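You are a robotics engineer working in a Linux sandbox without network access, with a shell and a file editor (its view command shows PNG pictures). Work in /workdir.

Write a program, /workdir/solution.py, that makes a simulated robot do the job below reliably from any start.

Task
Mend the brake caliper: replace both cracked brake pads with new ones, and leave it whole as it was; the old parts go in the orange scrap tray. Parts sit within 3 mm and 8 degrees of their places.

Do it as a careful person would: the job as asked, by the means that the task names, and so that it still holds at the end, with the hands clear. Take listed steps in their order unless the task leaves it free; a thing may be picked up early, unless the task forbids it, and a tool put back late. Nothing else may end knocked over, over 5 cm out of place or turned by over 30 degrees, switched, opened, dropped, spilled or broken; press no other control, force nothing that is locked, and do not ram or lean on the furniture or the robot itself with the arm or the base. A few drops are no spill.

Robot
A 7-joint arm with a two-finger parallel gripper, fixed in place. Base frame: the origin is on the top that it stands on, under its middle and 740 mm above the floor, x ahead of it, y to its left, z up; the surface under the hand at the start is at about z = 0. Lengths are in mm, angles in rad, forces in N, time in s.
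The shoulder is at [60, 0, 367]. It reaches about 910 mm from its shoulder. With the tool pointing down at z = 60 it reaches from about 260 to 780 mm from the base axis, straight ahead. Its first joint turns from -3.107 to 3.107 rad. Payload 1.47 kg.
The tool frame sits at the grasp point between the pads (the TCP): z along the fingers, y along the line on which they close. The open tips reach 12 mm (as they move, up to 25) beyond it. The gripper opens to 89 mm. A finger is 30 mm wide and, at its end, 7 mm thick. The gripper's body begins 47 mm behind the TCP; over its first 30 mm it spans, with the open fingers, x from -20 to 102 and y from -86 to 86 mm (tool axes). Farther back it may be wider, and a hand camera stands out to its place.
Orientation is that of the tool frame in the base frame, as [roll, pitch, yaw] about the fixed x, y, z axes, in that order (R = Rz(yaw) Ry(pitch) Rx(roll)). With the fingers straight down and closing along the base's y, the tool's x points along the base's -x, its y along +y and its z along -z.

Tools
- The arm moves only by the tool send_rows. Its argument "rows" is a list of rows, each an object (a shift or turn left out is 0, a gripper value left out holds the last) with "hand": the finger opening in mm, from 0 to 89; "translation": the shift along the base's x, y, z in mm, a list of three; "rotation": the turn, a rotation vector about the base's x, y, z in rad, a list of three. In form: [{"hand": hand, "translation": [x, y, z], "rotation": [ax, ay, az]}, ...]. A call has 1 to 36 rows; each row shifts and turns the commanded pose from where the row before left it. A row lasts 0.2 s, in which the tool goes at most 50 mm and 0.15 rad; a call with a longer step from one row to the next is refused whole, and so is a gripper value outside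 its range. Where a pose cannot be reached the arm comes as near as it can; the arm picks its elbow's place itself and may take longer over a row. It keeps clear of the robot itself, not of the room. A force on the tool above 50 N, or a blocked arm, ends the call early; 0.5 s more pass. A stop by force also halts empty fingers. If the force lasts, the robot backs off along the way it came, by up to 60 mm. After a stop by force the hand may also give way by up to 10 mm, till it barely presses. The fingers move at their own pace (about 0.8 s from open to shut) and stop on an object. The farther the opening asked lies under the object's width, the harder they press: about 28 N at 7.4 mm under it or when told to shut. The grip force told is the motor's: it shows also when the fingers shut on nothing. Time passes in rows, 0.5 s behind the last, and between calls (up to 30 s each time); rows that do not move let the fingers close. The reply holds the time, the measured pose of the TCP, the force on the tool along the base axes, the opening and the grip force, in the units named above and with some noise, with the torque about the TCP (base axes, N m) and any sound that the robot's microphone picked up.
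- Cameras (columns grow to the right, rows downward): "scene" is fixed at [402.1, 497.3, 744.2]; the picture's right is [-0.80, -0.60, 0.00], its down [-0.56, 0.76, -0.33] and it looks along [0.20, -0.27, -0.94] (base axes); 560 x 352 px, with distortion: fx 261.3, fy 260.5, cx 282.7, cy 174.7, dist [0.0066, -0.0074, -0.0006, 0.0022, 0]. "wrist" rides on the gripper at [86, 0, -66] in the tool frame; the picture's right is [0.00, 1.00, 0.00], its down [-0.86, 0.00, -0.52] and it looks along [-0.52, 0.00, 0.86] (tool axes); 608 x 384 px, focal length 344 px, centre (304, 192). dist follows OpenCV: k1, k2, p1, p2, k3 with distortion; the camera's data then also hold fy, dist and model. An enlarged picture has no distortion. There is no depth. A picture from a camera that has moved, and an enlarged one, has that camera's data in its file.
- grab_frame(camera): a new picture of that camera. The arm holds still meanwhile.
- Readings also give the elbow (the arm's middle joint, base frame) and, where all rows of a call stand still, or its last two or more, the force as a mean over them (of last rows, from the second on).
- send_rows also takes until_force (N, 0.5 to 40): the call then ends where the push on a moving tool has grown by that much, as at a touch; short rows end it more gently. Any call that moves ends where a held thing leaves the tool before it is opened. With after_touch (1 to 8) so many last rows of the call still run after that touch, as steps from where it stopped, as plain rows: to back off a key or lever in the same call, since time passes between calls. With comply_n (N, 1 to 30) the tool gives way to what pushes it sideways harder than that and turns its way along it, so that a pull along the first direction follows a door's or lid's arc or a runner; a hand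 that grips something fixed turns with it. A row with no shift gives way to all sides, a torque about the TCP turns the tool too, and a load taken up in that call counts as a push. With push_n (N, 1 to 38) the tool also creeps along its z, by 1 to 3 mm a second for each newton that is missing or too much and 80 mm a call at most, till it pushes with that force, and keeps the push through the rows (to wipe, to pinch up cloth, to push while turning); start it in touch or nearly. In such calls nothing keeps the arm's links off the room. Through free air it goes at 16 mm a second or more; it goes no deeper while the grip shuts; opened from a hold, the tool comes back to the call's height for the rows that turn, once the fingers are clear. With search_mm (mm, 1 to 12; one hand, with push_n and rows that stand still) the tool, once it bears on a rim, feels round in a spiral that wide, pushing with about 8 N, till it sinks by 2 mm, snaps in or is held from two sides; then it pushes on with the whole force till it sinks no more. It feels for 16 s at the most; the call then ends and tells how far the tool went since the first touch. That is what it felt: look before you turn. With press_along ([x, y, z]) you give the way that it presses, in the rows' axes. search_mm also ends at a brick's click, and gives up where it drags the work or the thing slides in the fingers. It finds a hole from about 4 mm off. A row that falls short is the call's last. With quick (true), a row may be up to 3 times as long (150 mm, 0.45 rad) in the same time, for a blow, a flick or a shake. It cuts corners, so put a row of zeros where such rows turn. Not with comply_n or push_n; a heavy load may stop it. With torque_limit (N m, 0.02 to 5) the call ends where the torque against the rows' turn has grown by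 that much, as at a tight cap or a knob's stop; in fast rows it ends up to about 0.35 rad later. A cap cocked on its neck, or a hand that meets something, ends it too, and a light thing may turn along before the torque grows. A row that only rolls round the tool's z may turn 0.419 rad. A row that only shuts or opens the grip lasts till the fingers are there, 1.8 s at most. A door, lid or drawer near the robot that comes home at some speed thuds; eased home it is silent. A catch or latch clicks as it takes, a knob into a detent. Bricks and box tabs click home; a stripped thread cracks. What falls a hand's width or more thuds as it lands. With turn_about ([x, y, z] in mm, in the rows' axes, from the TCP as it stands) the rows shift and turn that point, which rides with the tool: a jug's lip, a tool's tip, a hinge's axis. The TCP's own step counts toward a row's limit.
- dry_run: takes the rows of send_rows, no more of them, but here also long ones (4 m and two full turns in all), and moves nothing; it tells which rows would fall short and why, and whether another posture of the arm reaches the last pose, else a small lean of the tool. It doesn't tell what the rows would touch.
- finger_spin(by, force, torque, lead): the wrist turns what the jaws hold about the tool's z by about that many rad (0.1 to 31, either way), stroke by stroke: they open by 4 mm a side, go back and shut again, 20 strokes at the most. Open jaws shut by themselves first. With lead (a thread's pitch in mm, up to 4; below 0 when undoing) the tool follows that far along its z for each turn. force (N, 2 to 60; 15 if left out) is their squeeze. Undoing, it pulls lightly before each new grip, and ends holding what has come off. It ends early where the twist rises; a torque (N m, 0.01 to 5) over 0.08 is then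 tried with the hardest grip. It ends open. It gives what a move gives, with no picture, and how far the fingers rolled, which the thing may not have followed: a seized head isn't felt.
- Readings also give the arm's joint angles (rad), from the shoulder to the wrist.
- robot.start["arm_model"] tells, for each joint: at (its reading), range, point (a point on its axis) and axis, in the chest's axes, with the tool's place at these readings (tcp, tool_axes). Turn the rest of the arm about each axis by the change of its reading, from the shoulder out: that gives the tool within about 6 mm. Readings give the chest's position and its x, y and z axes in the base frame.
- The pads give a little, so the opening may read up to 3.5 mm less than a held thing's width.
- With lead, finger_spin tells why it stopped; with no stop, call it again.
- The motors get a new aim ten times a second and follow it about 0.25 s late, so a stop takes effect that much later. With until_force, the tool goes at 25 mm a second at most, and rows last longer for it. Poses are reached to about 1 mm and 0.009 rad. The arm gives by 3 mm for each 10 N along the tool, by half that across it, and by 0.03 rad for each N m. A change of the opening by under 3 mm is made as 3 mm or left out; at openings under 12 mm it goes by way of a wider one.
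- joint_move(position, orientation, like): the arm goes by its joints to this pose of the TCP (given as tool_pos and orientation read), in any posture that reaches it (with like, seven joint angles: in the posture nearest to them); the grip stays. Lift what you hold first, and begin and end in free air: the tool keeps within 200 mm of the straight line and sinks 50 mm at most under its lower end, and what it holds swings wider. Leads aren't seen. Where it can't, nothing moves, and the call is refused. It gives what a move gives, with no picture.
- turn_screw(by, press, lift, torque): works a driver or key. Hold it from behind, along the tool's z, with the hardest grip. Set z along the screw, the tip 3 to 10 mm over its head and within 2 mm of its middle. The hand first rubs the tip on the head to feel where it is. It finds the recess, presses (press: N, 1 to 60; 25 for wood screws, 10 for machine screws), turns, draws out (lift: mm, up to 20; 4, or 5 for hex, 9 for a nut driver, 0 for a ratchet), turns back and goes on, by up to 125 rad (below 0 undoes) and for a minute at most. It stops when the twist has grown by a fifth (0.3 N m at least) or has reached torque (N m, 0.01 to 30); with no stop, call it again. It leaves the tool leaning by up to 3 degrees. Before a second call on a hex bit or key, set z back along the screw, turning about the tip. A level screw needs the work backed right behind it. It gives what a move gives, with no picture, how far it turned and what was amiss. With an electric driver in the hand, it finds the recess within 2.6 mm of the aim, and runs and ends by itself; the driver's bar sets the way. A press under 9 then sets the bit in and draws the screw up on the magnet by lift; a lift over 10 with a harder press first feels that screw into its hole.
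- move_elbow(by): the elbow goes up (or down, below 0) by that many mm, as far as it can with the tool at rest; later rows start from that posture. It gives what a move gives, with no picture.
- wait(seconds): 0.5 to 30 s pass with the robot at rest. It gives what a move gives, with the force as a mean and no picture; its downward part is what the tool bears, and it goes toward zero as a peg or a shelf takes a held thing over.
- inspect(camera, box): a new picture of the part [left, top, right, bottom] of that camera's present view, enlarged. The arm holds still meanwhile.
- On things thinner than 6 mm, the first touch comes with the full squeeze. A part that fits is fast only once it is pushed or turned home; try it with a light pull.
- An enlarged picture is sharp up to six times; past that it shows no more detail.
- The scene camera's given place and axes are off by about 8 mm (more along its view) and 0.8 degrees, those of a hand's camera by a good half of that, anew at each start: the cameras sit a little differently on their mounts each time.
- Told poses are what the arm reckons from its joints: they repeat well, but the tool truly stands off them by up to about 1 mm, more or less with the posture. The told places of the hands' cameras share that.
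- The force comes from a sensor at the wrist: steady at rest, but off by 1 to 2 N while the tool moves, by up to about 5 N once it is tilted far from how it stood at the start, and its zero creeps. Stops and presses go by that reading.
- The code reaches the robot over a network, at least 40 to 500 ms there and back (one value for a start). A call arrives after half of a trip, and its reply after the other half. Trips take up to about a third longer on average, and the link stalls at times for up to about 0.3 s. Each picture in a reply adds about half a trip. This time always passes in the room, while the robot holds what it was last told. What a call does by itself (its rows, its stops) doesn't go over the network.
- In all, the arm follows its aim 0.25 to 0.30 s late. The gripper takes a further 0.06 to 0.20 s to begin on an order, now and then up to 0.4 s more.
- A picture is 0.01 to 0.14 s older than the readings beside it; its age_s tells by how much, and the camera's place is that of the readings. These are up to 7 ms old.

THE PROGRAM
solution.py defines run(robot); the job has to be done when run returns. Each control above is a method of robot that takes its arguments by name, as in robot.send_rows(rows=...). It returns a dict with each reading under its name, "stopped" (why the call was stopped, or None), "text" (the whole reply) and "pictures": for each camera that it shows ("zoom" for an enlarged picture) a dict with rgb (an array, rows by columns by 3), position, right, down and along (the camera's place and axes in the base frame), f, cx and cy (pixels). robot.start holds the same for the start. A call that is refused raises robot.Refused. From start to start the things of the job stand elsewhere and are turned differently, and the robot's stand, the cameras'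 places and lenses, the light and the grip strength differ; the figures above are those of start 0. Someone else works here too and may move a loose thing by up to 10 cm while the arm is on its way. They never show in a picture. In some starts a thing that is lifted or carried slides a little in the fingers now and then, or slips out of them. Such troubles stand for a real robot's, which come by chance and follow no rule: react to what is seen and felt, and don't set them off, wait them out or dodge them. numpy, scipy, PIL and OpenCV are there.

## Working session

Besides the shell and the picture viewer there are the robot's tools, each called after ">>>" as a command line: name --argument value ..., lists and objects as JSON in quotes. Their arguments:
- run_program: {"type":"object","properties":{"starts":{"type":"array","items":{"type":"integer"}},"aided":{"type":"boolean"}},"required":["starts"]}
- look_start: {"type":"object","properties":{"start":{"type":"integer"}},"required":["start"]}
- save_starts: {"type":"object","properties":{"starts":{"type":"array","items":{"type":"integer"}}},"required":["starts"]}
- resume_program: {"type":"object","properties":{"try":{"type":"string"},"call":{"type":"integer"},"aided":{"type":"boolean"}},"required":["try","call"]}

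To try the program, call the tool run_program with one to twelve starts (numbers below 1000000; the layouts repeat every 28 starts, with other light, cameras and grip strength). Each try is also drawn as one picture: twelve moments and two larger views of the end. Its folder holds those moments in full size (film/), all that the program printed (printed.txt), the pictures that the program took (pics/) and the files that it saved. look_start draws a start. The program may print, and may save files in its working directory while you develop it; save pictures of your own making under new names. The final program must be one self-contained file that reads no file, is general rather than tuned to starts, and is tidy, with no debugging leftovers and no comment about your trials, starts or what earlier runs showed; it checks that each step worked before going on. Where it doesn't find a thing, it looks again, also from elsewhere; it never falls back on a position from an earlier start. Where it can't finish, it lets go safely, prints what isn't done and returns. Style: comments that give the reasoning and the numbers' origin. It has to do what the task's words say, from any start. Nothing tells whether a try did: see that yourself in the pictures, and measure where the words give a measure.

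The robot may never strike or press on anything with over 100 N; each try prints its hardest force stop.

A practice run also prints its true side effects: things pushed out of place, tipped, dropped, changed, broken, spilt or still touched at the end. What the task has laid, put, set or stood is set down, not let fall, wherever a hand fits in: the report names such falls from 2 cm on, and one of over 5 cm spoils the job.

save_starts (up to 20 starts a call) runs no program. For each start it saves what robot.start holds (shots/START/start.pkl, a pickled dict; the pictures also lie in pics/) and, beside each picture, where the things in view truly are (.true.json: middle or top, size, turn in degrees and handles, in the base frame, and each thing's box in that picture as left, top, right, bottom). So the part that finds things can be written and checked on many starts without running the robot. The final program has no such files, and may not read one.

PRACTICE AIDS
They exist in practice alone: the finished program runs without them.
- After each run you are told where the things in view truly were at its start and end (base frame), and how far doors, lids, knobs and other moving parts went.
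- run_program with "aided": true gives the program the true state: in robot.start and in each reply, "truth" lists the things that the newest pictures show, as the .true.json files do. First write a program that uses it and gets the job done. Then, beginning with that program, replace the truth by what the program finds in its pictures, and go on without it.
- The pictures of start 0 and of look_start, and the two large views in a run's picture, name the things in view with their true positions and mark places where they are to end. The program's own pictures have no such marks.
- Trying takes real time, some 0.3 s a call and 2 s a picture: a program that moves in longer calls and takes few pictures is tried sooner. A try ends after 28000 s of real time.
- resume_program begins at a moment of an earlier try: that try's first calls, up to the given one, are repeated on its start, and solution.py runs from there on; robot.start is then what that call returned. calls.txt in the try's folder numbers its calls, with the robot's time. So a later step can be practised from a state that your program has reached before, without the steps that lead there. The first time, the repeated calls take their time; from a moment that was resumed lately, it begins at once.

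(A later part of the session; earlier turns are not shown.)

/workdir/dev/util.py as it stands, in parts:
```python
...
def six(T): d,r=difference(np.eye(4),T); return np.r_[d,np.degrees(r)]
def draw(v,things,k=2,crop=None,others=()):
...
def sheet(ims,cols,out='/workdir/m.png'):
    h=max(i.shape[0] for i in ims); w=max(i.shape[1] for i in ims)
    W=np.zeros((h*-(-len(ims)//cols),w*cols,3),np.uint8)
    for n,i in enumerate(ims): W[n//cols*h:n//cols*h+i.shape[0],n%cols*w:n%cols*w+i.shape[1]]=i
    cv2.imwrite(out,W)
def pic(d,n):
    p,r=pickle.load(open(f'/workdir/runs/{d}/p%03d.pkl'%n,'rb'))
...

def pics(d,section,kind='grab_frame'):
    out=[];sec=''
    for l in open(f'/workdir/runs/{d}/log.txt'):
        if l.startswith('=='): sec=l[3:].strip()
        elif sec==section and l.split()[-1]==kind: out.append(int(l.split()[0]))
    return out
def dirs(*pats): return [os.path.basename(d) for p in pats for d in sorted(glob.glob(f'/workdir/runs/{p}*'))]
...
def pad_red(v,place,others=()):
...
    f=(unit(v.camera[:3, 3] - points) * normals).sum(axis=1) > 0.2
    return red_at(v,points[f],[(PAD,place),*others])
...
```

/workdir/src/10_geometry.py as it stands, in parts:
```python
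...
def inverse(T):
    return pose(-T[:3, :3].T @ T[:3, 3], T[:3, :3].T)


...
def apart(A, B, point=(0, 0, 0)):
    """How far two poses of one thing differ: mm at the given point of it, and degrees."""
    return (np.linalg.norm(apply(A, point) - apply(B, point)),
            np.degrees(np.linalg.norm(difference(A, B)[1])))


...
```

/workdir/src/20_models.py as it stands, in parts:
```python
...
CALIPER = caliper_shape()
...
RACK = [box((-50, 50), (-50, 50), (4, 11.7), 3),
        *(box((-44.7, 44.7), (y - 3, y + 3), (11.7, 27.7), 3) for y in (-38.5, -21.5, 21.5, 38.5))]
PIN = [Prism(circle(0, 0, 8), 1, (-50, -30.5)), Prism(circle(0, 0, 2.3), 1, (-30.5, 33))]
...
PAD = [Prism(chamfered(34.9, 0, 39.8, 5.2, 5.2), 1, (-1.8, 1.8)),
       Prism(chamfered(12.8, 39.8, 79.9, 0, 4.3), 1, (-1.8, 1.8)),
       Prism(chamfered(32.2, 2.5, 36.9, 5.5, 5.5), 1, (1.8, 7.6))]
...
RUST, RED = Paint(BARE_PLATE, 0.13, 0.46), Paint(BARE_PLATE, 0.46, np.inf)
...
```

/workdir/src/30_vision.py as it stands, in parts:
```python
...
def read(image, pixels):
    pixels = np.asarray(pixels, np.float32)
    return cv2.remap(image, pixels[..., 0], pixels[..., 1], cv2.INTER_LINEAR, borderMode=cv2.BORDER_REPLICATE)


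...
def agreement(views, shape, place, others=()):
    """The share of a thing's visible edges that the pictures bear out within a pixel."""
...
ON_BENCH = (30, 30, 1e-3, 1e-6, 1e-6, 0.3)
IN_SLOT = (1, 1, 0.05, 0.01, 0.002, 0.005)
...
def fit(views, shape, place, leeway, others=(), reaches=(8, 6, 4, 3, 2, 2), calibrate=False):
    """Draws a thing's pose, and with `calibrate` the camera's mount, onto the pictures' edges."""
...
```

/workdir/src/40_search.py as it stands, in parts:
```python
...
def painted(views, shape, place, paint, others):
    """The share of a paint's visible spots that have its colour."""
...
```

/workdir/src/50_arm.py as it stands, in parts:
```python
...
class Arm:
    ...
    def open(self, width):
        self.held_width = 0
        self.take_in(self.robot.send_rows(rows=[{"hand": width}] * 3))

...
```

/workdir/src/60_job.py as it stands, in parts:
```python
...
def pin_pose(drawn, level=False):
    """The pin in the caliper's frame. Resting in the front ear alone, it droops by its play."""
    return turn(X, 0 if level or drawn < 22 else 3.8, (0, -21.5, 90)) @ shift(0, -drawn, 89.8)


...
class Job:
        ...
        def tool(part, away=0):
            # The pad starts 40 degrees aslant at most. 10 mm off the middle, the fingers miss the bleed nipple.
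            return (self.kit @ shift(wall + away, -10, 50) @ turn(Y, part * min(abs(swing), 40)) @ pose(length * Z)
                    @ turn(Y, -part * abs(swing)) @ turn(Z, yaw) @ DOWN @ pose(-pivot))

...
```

```bash
cd /workdir && cat build.sh dev/harness.py dev/inject.py dev/sum.py dev/lg.sh dev/ed.py dev/util.py; cat /tmp/plan.py; ls runs | tail -20
```

```text
#!/bin/sh
# build.sh [extra files]: the program, with practice files behind it if given
cd /workdir && cat src/*.py "$@" > solution.py && python -c "import solution"


# ======== practice harness (never part of the final program)
import pickle, traceback, time
np.set_printoptions(precision=1,suppress=True,linewidth=200)
_LOG=None
def log(*x):
    global _LOG
    if _LOG is None: _LOG=open('log.txt','w')
    _LOG.write(' '.join(' '.join(str(i) for i in x).split())+'\n'); _LOG.flush()
def _six(T): d,r=difference(np.eye(4),T); return np.r_[d,np.degrees(r)]
_J=[]
def _k(T): return _six(inverse(_J[0].kit)@T)
class Spy:
    def __init__(s,r): s.r=r; s.start=r.start; s.Refused=r.Refused; s.n=0; s.seen={}; s.last=r.start
    def truth(s,l):
        for t in l.get('truth') or []:
            if any(n in t['name'] for n in ('pad','scrap','caliper','rack')):
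                t={'centre':t.get('top'),'tilt':0,'yaw':0,**t}; k=(tuple(t['centre']),t['yaw'],t['tilt'])
                if k not in s.seen.setdefault(t['name'],[])[-3:]:
                    s.seen[t['name']].append(k); log('   TRUE',t['name'],apply(inverse(_J[0].kit),t['centre']),t['yaw'],t['tilt'])
    def __getattr__(s,name):
        def call(**kw):
            s.n+=1
            try: l=HOOK(s,name,kw) or getattr(s.r,name)(**kw)
            except s.Refused as e: log(s.n,name,'REFUSED',e); raise
            if name in('grab_frame','inspect'):
                pic=l['pictures']['zoom' if name=='inspect' else 'wrist']; j=_J[0]
                pickle.dump((pic,dict(truth=l.get('truth'),mount=j.arm.mount,cast=j.arm.cast,kit=j.kit,tool=j.arm.pose,opening=j.arm.reading['opening'],rack=j.rack,scrap=j.scrap,drawn=j.drawn,
                    held=getattr(j,'held',None),pads=[(p.paint is RED,p.side,p.place,p.at_rest) for p in j.pads])),open('p%03d.pkl'%s.n,'wb'))
                log(s.n,name)
            elif name!='wait':
                T=pose(l['tool_pos'],Rotation.from_euler('xyz',l['orientation']).as_matrix())
                log(s.n,name[:5],'t%.0f'%l['clock'],_k(T@inverse(DOWN)),'F',_J[0].kit[:3,:3].T@l['force'],'op',l['opening'],'touch=%s'%kw['until_force'] if 'until_force' in kw else '',(l['stopped'] or '')[:34],l.get('sound') or '')
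            s.truth(l)
            if 'tool_pos' in l: s.last=l
            return l
        return call
def HOOK(s,name,kw): return None
def _wrap(name,show):
    f=globals()[name]
    def g(*a,**k):
        t=time.process_time(); r=f(*a,**k); log('  >',name,show(r,*a,**k),'%.1fs'%(time.process_time()-t)); return r
    globals()[name]=g
def _rec(r,v,S,g,l,o=(),paint=None,least=0,possible=0):
    n=[n for n in('CALIPER','RACK','SCRAP_RIM','PIN','PAD') if globals()[n] is S][0]
    return n+' None' if r is None else '%s %s %s e%.2f c%.2f'%(n,_k(r),apply(inverse(_J[0].kit)@r,(0,3,40)) if S is PAD else '',agreement(v,S,r,o),painted(v,S,r,paint,o) if paint else 1)
_wrap('recognise',_rec)
_wrap('plan_grip',lambda r,p,*a:(str(_k(r@inverse(DOWN))),'tip in pad',str(apply(inverse(p)@r,(0,0,24))),round(swing_of(inverse(r)@p))))
def _meth(name):
    f=getattr(Job,name)
    def g(self,*a,**k):
        if not _J: _J.append(self)
        log('==',name)
        r=f(self,*a,**k)
        if name=='measure_kit': log('  kit',_six(self.kit),'mount',_six(self.arm.mount),r)
        if name=='find_held': log('  held',apply(inverse(self.held),(0,0,24)),'swing %.1f'%swing_of(self.held))
        return r
    setattr(Job,name,g)
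for _n in 'find_kit measure_kit find_pin search find_pad find_held pick straighten lay_in_scrap lower_into_slot after_slip draw_pin scrap_pad fit_pad push_pin check withdraw find_rack find_scrap in_scrap insert'.split():
    if hasattr(Job,_n): _meth(_n)
_run=run
def run(robot):
    try: _run(Spy(robot))
    except Exception: log(traceback.format_exc()); print(traceback.format_exc()[-600:])

# ======== practice only: lets a pad fall at a random moment
_I={}
def HOOK(s,name,kw):
    if not _I:
        r=np.random.default_rng(int(abs(s.start['pictures']['scene']['position'][0])*1000)+SALT)
        _I.update(pad=r.choice(PADS),call=r.choice(CALLS),part=r.uniform(*PART),n=0,grips=-1,was=False,done=False); log('INJECT',_I)
    arm=_J[0].arm; holding=arm.held_width>20
    if holding and not _I['was']: _I['grips']+=1; _I['n']=0
    _I['was']=holding
    if _I['done'] or not holding or _I['grips']!=_I['pad'] or name not in('send_rows','joint_move'): return None
    _I['n']+=1
    if _I['n']-1!=_I['call']: return None
    _I['done']=True
    if name=='send_rows': rows=kw['rows'][:max(1,round(len(kw['rows'])*_I['part']))]
    else:
        w,sp=difference(arm.pose,pose(kw['position'],Rotation.from_euler('xyz',kw['orientation']).as_matrix()))
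        rows=[{'translation':(w*_I['part']/8).tolist(),'rotation':(sp*_I['part']/8).tolist()}]*8
    s.r.send_rows(rows=rows); s.r.send_rows(rows=[{'hand':30},{},{}]); log('INJECTED')
    return s.r.send_rows(rows=[{'hand':0},{}])
import sys,glob,re,os
for d in sorted(sum((glob.glob(f'/workdir/runs/{a}*') for a in sys.argv[1:]),[]),key=lambda d:(d.split('_')[0],int(re.findall(r'start(\d+)',d)[0]))):
    if not os.path.exists(d+'/log.txt'): print(os.path.basename(d),open(d+'/printed.txt').read()[:150].strip()); continue
    L=open(d+'/log.txt').read().splitlines()
    c=lambda s:sum(s in l for l in L)
    t=[re.search(r' t(\d+)',l) for l in L]; t=[m.group(1) for m in t if m]
    sc={}; sec=''
    for l in L:
        if l.startswith('=='): sec=l[3:]
        if l.startswith('> recognise'):
            m=re.search(r' e(\S+) c(\S+)',l); k=sec.replace('find_','')[:4]
            sc.setdefault(k,[]).append('--' if not m else min(m.group(1),'0.99')[2:]+('(c%s)'%m.group(2)[2:] if float(m.group(2))<.8 else ''))
    ev={k:c(s)-n for k,s,n in(('slip','== after_slip',0),('search','== search',0),('straighten','== straighten',0),('pick','== pick',4),('held','== find_held',4),('pin','== find_pin',4),('push','touch=8',5),('scrap','== in_scrap',2),('refused','REFUSED',0),('crash','Traceback',0)) if c(s)!=n}
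    print(os.path.basename(d),(lambda p:'Done' if p[:4]=='Done' else p[:60].split('.')[0])(open(d+'/printed.txt').read()),t[-1],ev or '',' '.join(k+':'+','.join(v) for k,v in sc.items()) if '-v' in sys.argv else ' '.join(k+min(v) for k,v in sc.items()))
#!/bin/bash
# compact log from a pattern on
sed -n "/${2:-INJECTED}/,/${3:-== push_pin}/p" runs/$1/log.txt | grep -v "grab_frame\|inspect\|TRUE cracked\|TRUE scrap\|TRUE orange" | awk '/^==/{sec=$2} !((sec ~ /^(search|find_rack|find_pad|find_held|find_scrap)$/) && ($2=="joint"||$2=="send_"))' | sed 's/brake pad//; s/send_//; s/\[ /[/g; s/ \]/]/g; s/recognise //; s/\. / /g; s/-0 /0 /g; s/touch=/T/; s/ t[0-9]* / /' | cut -c1-130
def sub(f,a,b,n=1):
    s=open(f).read(); assert s.count(a)==n,(f,a,s.count(a)); open(f,'w').write(s.replace(a,b))
def between(f,a,b,new):
    s=open(f).read(); assert s.count(a)==1,(f,a,s.count(a)); i=s.index(a); j=s.index(b,i+1) if b else len(s); open(f,'w').write(s[:i]+new+s[j:])
G,M,V,S,A,J=['/workdir/src/'+n+'.py' for n in('10_geometry','20_models','30_vision','40_search','50_arm','60_job')]
import pickle,glob,os,sys,time
for f in sorted(glob.glob('/workdir/src/*.py')): exec(compile(open(f).read(),f,'exec'))
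np.set_printoptions(precision=2,suppress=True,linewidth=170)
CAM=pose((86.5,0,-66.8),np.array([[0,1,0],[-0.856,0,-0.517],[-0.517,0,0.856]]).T)
def load(d,n,mount=np.eye(4),opening=None):
    pic,r=pickle.load(open(f'{d}/{n}.pkl','rb'))
    v=View(pic,mount,0,[]); v.r=r; v.rgb=pic['rgb']; v.tool=v.told@inverse(CAM)
    if opening is not None: v.screens=[(hand_shape(opening)[:6],v.tool)]
    return v
def kitpose(d):
    if not os.path.exists(d+'/kit.pkl'): return shift(420,230,0)
    C,y=pickle.load(open(d+'/kit.pkl','rb')); return pose(C)@turn(Z,np.degrees(y))
def six(T): d,r=difference(np.eye(4),T); return np.r_[d,np.degrees(r)]
def draw(v,things,k=2,crop=None,others=()):
    im=cv2.resize(v.rgb,None,fx=k,fy=k,interpolation=cv2.INTER_CUBIC)[...,::-1].copy()
    im=(255*(im/255.)**0.75).astype(np.uint8)
    for i,(s,p) in enumerate(things):
        m=match_edges(v,s,p,things[:i]+things[i+1:]+list(others),3)
        ok=m[3]&(abs(misses(v,p,m))<1)
        for q,o in zip(v.project(apply(p,m[0])),ok):
            cv2.circle(im,tuple(np.round(((q+.5)*k-.5)*16).astype(int)),16,(0,255,0) if o else (255,0,255),-1,cv2.LINE_AA,4)
    return im if crop is None else im[crop[1]*k:crop[3]*k,crop[0]*k:crop[2]*k]
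def sheet(ims,cols,out='/workdir/m.png'):
    h=max(i.shape[0] for i in ims); w=max(i.shape[1] for i in ims)
    W=np.zeros((h*-(-len(ims)//cols),w*cols,3),np.uint8)
    for n,i in enumerate(ims): W[n//cols*h:n//cols*h+i.shape[0],n%cols*w:n%cols*w+i.shape[1]]=i
    cv2.imwrite(out,W)
def pic(d,n):
    p,r=pickle.load(open(f'/workdir/runs/{d}/p%03d.pkl'%n,'rb'))
    v=View(p,r['mount'],r.get('cast',0),[(hand_shape(r['opening'])[:6],r['tool'])]); v.r=r; v.rgb=p['rgb']; v.tool=r['tool']; return v

def pics(d,section,kind='grab_frame'):
    out=[];sec=''
    for l in open(f'/workdir/runs/{d}/log.txt'):
        if l.startswith('=='): sec=l[3:].strip()
        elif sec==section and l.split()[-1]==kind: out.append(int(l.split()[0]))
    return out
def dirs(*pats): return [os.path.basename(d) for p in pats for d in sorted(glob.glob(f'/workdir/runs/{p}*'))]
def red_at(v,pts,things):
    pts=pts[v.unhidden(pts,things)]; u,w=v.project(pts).round().astype(int).T; return v.redness[w,u]
def pad_red(v,place,others=()):
    points, normals = apply(place, BARE_PLATE[:, 0] + 0.3 * BARE_PLATE[:, 1]), BARE_PLATE[:, 1] @ place[:3, :3].T
    f=(unit(v.camera[:3, 3] - points) * normals).sum(axis=1) > 0.2
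    return red_at(v,points[f],[(PAD,place),*others])
def true_held(v):
    """pose of the held pad from the truth (centre to 1 mm, tilt to 1 degree); both signs of the swing"""
    t=max((t for t in v.r['truth'] if 'brake pad' in t['name']),key=lambda t:t['centre'][2])
    flip=0 if v.r['held'][1,0]>0 else 180
    out=[]
    for s in(1,-1):
        R=v.tool@turn(Y,s*t.get('tilt',0))@inverse(DOWN)@turn(Z,flip)
        out.append(pose(t['centre']-R[:3,:3]@(0,3,40),R[:3,:3]))
    return out
SALT=0; PADS=[2,3]; CALLS=[0,1]; PART=(0.4,1)
016_start20
016_start21
016_start22
016_start24
016_start25
016_start26
017_start21
017_start27
017_start28
017_start29
017_start30
017_start31
017_start38
017_start51
018_start21
018_start27
018_start29
018_start31
018_start38
018_start51
```

```bash
cd /workdir && dev/lg.sh 018_start21 | head -60; echo ------; dev/lg.sh 018_start38 | head -36
```

```text
INJECTED
143  [-185.1 33.6 124.3 2.5 0.1 -0.1] F [0 0.3 -0.3] op 0.0 T8
TRUE new  [-133.1 -34.5 33.] -112.0 90
TRUE pad rack [-185.3 -1.8 16.] 0.0 0
== after_slip
144  [-185.3 32.6 235.5 2.7 -0.1 -0.1] F [0.1 0.2 -0.4] op 0.0
TRUE new  [-0.2 -6.6 78.] 0.0 2
145  [-185.2 32.8 236 2.6 0 -0.1] F [-0.1 0.4 -0.3] op 38.1
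== find_rack
> RACK None 0.5s
> RACK None 0.6s
> RACK [-184.9 -1.6 0 0 0 -0.1] e0.77 c1.00 0.6s
== find_pad
> PAD None 0.0s
== search
> PAD [-170.7 -20.4 36.6 -57.5 85.3 -84.2] [-133.5 -35.1 33.3] e0.80 c0.98 1.0s
== pick
> plan_grip ('[-114.8 -42.7 51 0.7 -0.2 68.4]', 'tip in pad', '[0 9.1 60.]', 90) 0.2s
171  [-185.4 69.8 234.8 0 0.2 0.1] F [0.1 0.1 0.] op 38.1
172 joint [-114.6 -43 235.1 0.7 -0.1 68.3] F [-0.2 0.5 -0.1] op 38.1
173  [-114.4 -42.8 154.7 0.8 0 68.2] F [-0.1 -0.2 -0.1] op 38.1
174  [-114.8 -43.2 86.1 0.8 0 68.2] F [-0.1 0.3 -0.2] op 38.1 T5
175  [-114.7 -43.1 51.2 0.8 0 68.2] F [-0.1 0.2 0.1] op 38.1 T5
176  [-114.6 -43.1 51.3 0.8 -0.1 68.2] F [0.2 0.3 0.3] op 26.0
TRUE new  [-134.1 -35.5 33.] -112.0 90
177  [-114.8 -43 100.7 0.7 -0.1 68.2] F [-0.2 0.2 -1.4] op 26.0 T8
TRUE new  [-134.1 -35.5 82.] -112.0 90
178  [-115.6 -43.1 234.9 0.7 -0.1 68.2] F [0 0.3 -1.6] op 26.0
TRUE new  [-135.1 -35.5 216.] -112.0 90
== insert
== find_held
TRUE new  [-0.2 -6.6 78.] 0.0 2
TRUE new  [-6.4 19.4 216.] -161.0 90
TRUE new  [-7.4 19.4 217.] -160.0 90
> PAD [-20.2 56 219.5 -20.4 116.2 -116.5] [-6.6 18.4 216.6] e0.75 c0.96 0.1s
TRUE new  [-7.4 19.4 216.] -160.0 90
TRUE new  [-0.2 -6.6 78.] 0.0 2
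held [-0.1 8.7 59.8] swing 89.7
== straighten
185 joint [101.9 -10.1 234.3 0.1 -0.1 89.8] F [-0.2 0.3 -1.7] op 26.0
TRUE new  [81.8 -10 216.] -91.0 89
186  [102.4 -9.9 165.2 -38.7 -38.8 83.9] F [-0.6 1.4 -2.6] op 26.0
TRUE new  [102.8 -9.9 138.] -91.0 40
187  [101.2 -10 142.4 -38.3 -38.5 84.2] F [-2 0.9 -2.] op 26.0 T10 stopped in row 8: the force on the
TRUE new  [0.8 -6.6 79.] 0.0 3
TRUE new  [101.8 -9.9 115.] -91.0 40
188  [104.4 -8.4 138.9 -36.9 -37.3 85.1] F [-20.5 0 1.] op 26.0
TRUE new  [103.8 -7.9 111.] -90.0 42
189  [116.8 -9.9 238.5 -38.9 -38.9 83.8] F [-0.3 1.3 -2.] op 26.0
TRUE new  [0.8 -7.6 78.] 0.0 2
TRUE new  [117.8 -9.8 211.] -91.0 40
TRUE pad pin [1.1 -58.6 87.] 1.0 94
TRUE brake caliper [0.7 -0.6 51.] 0.0 0
== find_held
TRUE new  [-8.4 19.4 216.] -160.0 89
TRUE new  [-7.4 19.4 216.] -160.0 89
TRUE new  [0.8 -7.6 78.] 0.0 2
> PAD None 0.1s
> PAD [-21 56.5 219.1 -20.5 116 -116.8] [-7.4 18.8 216.4] e0.77 c0.96 7.7s
held [0.2 8.8 60.2] swing 89.6
------
INJECTED
144  [-185 34.3 200.6 2.5 0.2 -0.1] F [0.1 0.4 0.4] op 0.0
TRUE new  [0.3 -7 78.] 0.0 2
TRUE new  [-280.7 11.5 11.] 79.0 106
TRUE pad rack [-184.7 -0.7 16.] 0.0 0
== after_slip
145  [-185.4 34.2 235.2 2.6 0.1 -0.1] F [0.3 0 0.5] op 0.0
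146  [-185.4 34.4 234.9 2.5 0.1 -0.1] F [0.2 0 0.3] op 38.0
== find_rack
> RACK [-185.2 -0.5 0 0 0 -0.] e0.86 c1.00 0.6s
== find_pad
> PAD None 0.0s
== search
> PAD [-244.3 3 26 -85 -72.7 50.9] [-281 11.1 12.] e0.71 c0.81 1.0s
== pick
> plan_grip ('[-300.9 14.2 28 5.3 0 78.8]', 'tip in pad', '[0 4.6 63.1]', -110) 0.2s
166  [-184.8 71.9 234.8 0 -0.1 0.1] F [-0.1 0.4 0.5] op 38.0
167 joint [-300 11.6 234.7 5.2 -0.2 78.8] F [0 -0.2 0.1] op 38.0
168  [-298.8 11.9 154.7 5.1 0 78.7] F [0.1 0 0.5] op 38.0
169  [-298.7 11.1 130.3 5.2 -0.1 78.7] F [0.2 0.3 0.4] op 38.0 T5
170  [-298.7 11.1 130.4 5.2 -0.2 78.7] F [0.3 0.1 0.3] op 38.0
171  [-298.9 11.7 170.8 5.3 -0.3 78.7] F [0.2 -0.2 0.6] op 38.0
== find_rack
> RACK [-185.1 -0.8 0 0 0 0.1] e0.88 c1.00 0.7s
== find_pad
> PAD [-244.3 3.4 26.3 -85.3 -72.8 50.8] [-280.9 11.5 12.1] e0.81 c0.99 0.0s
== pick
> plan_grip ('[-300.9 14.7 28 5.1 -0.1 78.7]', 'tip in pad', '[0 4.6 63.1]', -110) 0.2s
179  [-272.5 29.4 200.1 0.2 0 0.] F [-0.1 0 0.5] op 38.0
180  [-272.8 29.2 235.6 0.3 0 0.] F [0 0.2 0.1] op 38.0
181 joint [-299.4 12.7 235 5.1 -0.3 78.8] F [0 0 0.5] op 38.0
182  [-299 11.6 154.7 5 -0.2 78.8] F [0 0.2 0.6] op 38.0
183  [-299.1 12.6 129.6 5.1 -0.3 78.7] F [0.1 0.2 0.4] op 38.0 T5
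184  [-299 12.6 129.7 5.1 -0.3 78.7] F [0.1 0.2 0.4] op 38.0
185  [-298.9 12.4 169.7 5.2 -0.4 78.7] F [-0.1 0.6 0.2] op 38.0
== find_rack
```

```bash
cd /workdir && ls runs/018_start38 | head -30; ls runs/018_start38/film | head -20; ls shots | head -40; python3 -c "
import cv2,glob,numpy as np
fs=[glob.glob(f'shots/{s}/pics/*scene.png') for s in (0,2,5,10,23,27)]
ims=[cv2.imread(f[0]) for f in fs if f]
cv2.imwrite('m.png',np.vstack([np.hstack(ims[:3]),np.hstack(ims[3:6])]))"
```

```text
calls.txt
film
film.png
log.txt
p004.pkl
p007.pkl
p010.pkl
p013.pkl
p016.pkl
p019.pkl
p023.pkl
p036.pkl
p040.pkl
p050.pkl
p052.pkl
p053.pkl
p056.pkl
p066.pkl
p069.pkl
p072.pkl
p082.pkl
p084.pkl
p085.pkl
p088.pkl
p098.pkl
p101.pkl
p105.pkl
p108.pkl
p118.pkl
p120.pkl
00_0s.png
01_21s.png
02_49s.png
03_71s.png
04_93s.png
05_112s.png
06_133s.png
07_158s.png
08_190s.png
09_241s.png
10_285s.png
11_321s.png
0
1
10
11
12
13
14
15
16
17
18
19
2
20
21
22
23
24
25
26
27
28
29
3
4
5
6
7
8
9
```

View /workdir/m.png

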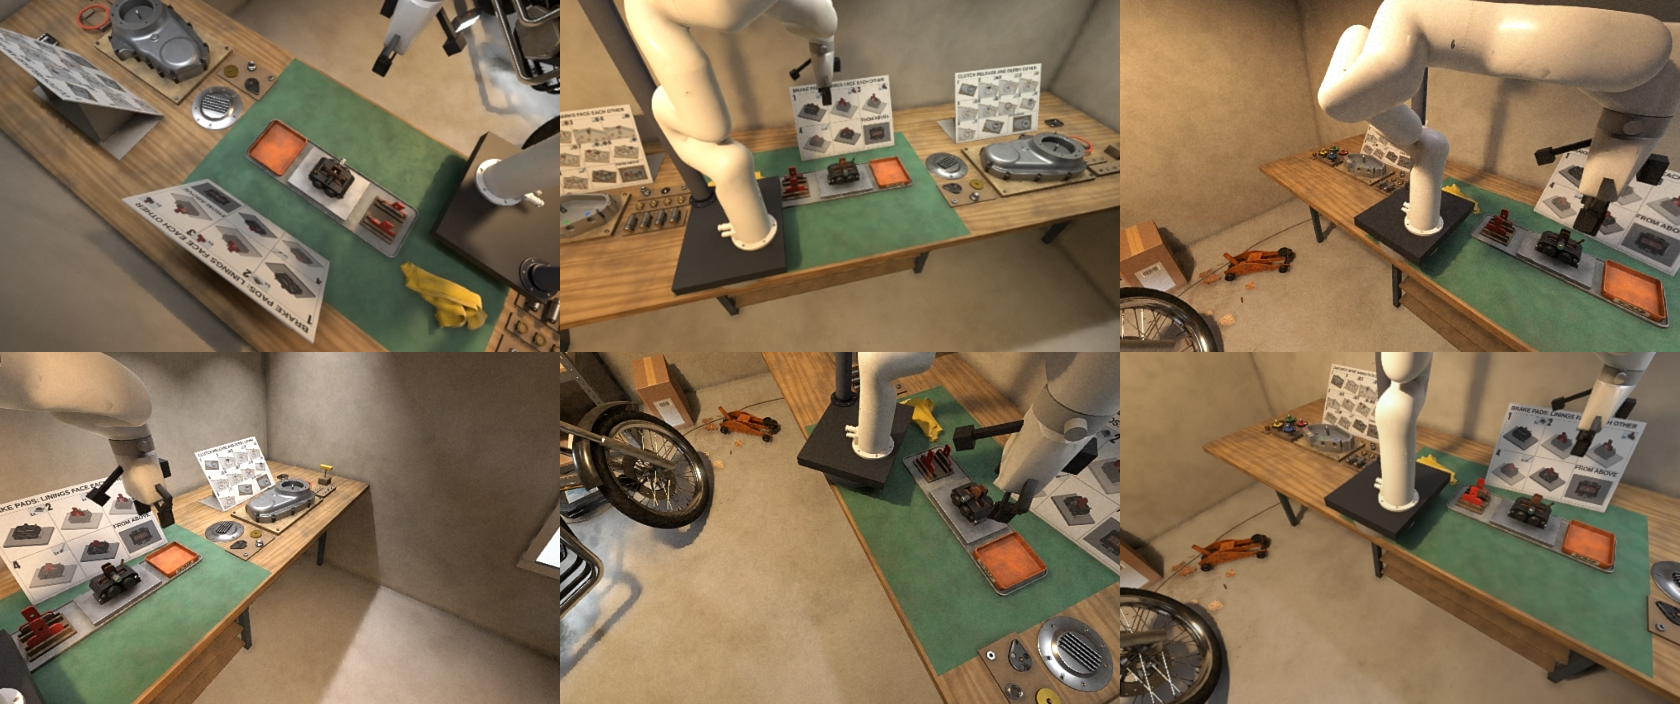

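```bash
cd /workdir && export OMP_NUM_THREADS=1 && cat > /tmp/t.py <<'E'
exec(open('dev/util.py').read())
for d in dirs('015','016','017'):
    out=[]
    for n in pics(d,'find_held')[:4]:
        v=pic(d,n); r=v.r; kit=r['kit']
        v.screens.append((PAD,v.tool@r['held']))
        o=[(PIN,kit@pin_pose(r['drawn']))]+[(PAD,p[2]) for p in r['pads'] if p[3]]
        f=fit([v],CALIPER,kit,ON_BENCH,o)
        out.append('%.1f/%.1f e%.2f'%(*apart(f,kit),agreement([v],CALIPER,f,o)))
    print(d,*out)
E
python3 /tmp/t.py; cat > /tmp/t2.py <<'E'
exec(open('dev/util.py').read())
d='018_start29'
n=pics(d,'find_pad')[0]
v=pic(d,n); r=v.r; kit=r['kit']
o=[(CALIPER,kit),(PIN,kit@pin_pose(r['drawn']))]+[(PAD,p[2]) for p in r['pads'][1:] if p[3]]
f=fit([v],PAD,r['pads'][0][2],IN_SLOT,o)
print(six(inverse(kit)@f),agreement([v],PAD,f,o),painted([v],PAD,f,RUST,o),np.percentile(pad_red(v,f,o),[10,30,50,70,90]),r['cast'])
sheet([draw(v,[(PAD,f)],3,(180,60,430,300),o)],1)
E
python3 /tmp/t2.py
```

```text
015_start10 0.2/0.1 e0.86 0.2/0.1 e0.86 0.1/0.1 e0.88 0.1/0.1 e0.88
015_start13 0.0/0.0 e0.83 0.1/0.1 e0.85 0.1/0.1 e0.82 0.1/0.1 e0.83
015_start16 0.2/0.0 e0.88 0.2/0.0 e0.87 0.1/0.1 e0.88 0.1/0.1 e0.88
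015_start17 0.2/0.1 e0.87 0.2/0.1 e0.86 0.3/0.1 e0.87 0.3/0.1 e0.87
015_start18 0.3/0.1 e0.87 0.3/0.1 e0.87 0.2/0.1 e0.89 0.1/0.1 e0.90
015_start19 0.2/0.1 e0.85 0.2/0.1 e0.84 0.1/0.1 e0.83 0.2/0.1 e0.84
015_start2 0.3/0.0 e0.88 0.3/0.0 e0.89 0.2/0.1 e0.89 0.2/0.1 e0.89
015_start5 0.1/0.1 e0.87 0.2/0.1 e0.87 0.1/0.1 e0.89 0.2/0.1 e0.89
016_start20 0.0/0.0 e0.86 0.0/0.0 e0.86 0.1/0.1 e0.86 0.1/0.0 e0.85
016_start21 0.1/0.1 e0.87 0.1/0.1 e0.87 0.1/0.1 e0.86 0.1/0.1 e0.86
016_start22 0.1/0.0 e0.86 0.1/0.0 e0.85 0.2/0.1 e0.86 0.1/0.1 e0.87
016_start24 0.3/0.1 e0.87 0.3/0.1 e0.87 0.1/0.1 e0.86 0.1/0.1 e0.86
016_start25 0.1/0.1 e0.87 0.1/0.1 e0.85 0.2/0.1 e0.85 0.2/0.1 e0.84
016_start26 0.1/0.0 e0.80 0.1/0.0 e0.78 0.2/0.1 e0.78 0.4/0.0 e0.77
017_start21 0.2/0.0 e0.87
017_start27 0.1/0.1 e0.86
017_start28 0.2/0.0 e0.85
017_start29 0.1/0.0 e0.85
017_start30 0.2/0.0 e0.86
017_start31
017_start38 0.2/0.0 e0.86
017_start51 0.1/0.1 e0.86
[ -0.14 -10.86  38.    -0.86   0.03  -0.04] 0.7873563218390804 0.5161290322580645 [0.23 0.26 0.43 0.5  0.54] 0.04497812986373904
```

View /workdir/m.png

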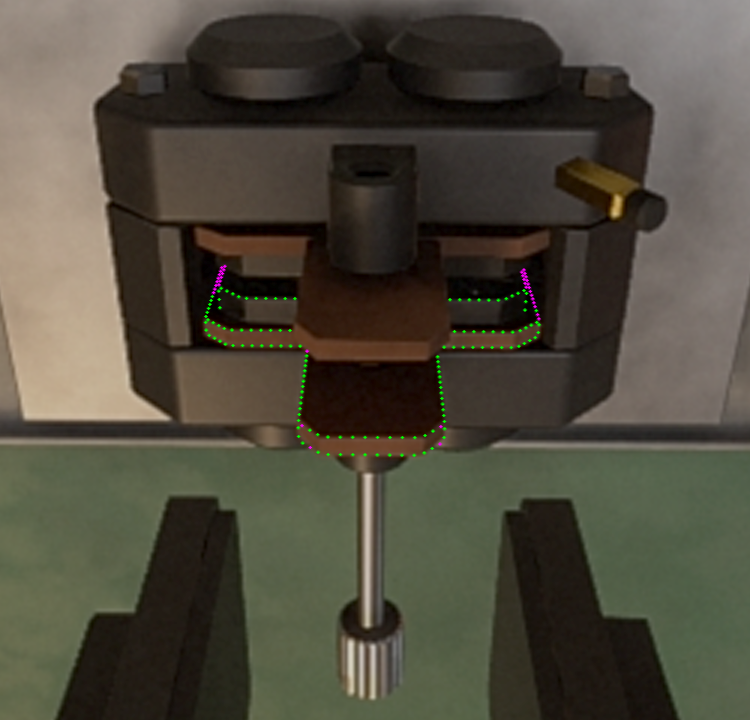

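```bash
cd /workdir && export OMP_NUM_THREADS=1 && cat > /tmp/t2.py <<'E'
exec(open('dev/util.py').read())
for d in dirs('015','016','017'):
    out=[]
    for k,n in enumerate(pics(d,'find_pad')[:4]):
        v=pic(d,n); r=v.r; kit=r['kit']; i=min(k,2)
        o=[(CALIPER,kit),(PIN,kit@pin_pose(r['drawn'])),(RACK,r['rack'])]+[(PAD,p[2]) for j,p in enumerate(r['pads']) if p[3] and j!=i]
        f=fit([v],PAD,r['pads'][i][2],IN_SLOT,o); x=pad_red(v,f,o)
        out.append('e%.2f %s'%(agreement([v],PAD,f,o),'/'.join('%2.0f'%a for a in 100*np.percentile(x,[10,35,65,90]))) if len(x) else '-')
    print(d[4:],*out,sep=' | ')
E
python3 /tmp/t2.py
```

```text
start10 | e0.88 19/26/29/32 | e0.84 22/24/26/31 | e0.75 44/86/93/98 | e0.67 27/80/101/109
start13 | e0.86 18/24/39/50 | e0.78 20/23/27/40 | e0.81 52/83/101/109 | e0.65 25/83/103/112
start16 | e0.83 20/26/40/46 | e0.92 21/24/25/42 | e0.81 51/91/103/108 | e0.65 42/89/107/113
start17 | e0.85 23/27/33/43 | e0.95 21/22/25/45 | e0.80 43/88/93/99 | e0.73 46/86/100/106
start18 | e0.88 23/29/32/40 | e0.97 23/24/26/41 | e0.82 65/90/95/102 | e0.67 46/87/102/109
start19 | e0.83 20/25/38/43 | e0.85 21/22/25/34 | e0.83 52/78/93/98 | e0.64 21/86/104/110
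start2 | e0.91 16/24/27/33 | e0.93 20/22/25/33 | e0.80 36/82/89/94 | e0.74 38/84/101/110
start5 | e0.89 21/27/38/48 | e0.96 20/24/26/41 | e0.80 60/86/100/104 | e0.72 45/89/105/110
start20 | e0.89 20/25/34/41 | e0.94 19/22/25/37 | e0.80 42/77/97/101 | e0.72 43/84/101/108
start21 | e0.86 20/26/33/38 | e0.86 23/24/25/33 | e0.82 41/81/97/100 | e0.67 31/89/102/109
start22 | e0.87 22/29/37/47 | e0.93 22/24/26/48 | e0.81 60/92/103/107 | e0.83 62/91/102/107
start24 | e0.86 17/25/38/44 | e0.88 22/24/26/39 | e0.76 44/80/99/102 | e0.73 26/94/106/110
start25 | e0.85 18/25/32/40 | e0.88 18/21/24/36 | e0.81 48/81/95/100 | e0.32 -1/-0/ 6/89
start26 | e0.75 18/25/32/38 | e0.54 21/23/25/29 | e0.78 37/75/95/100 | e0.33 -1/-1/ 6/76
start21 | e0.86 20/26/33/37
start27 | e0.88 21/27/37/44
start28 | e0.83 18/26/36/46
start29 | e0.79 21/26/48/52
start30 | e0.91 20/25/31/36
start31
start38 | e0.87 17/24/31/36
start51 | e0.84 19/26/30/34
```

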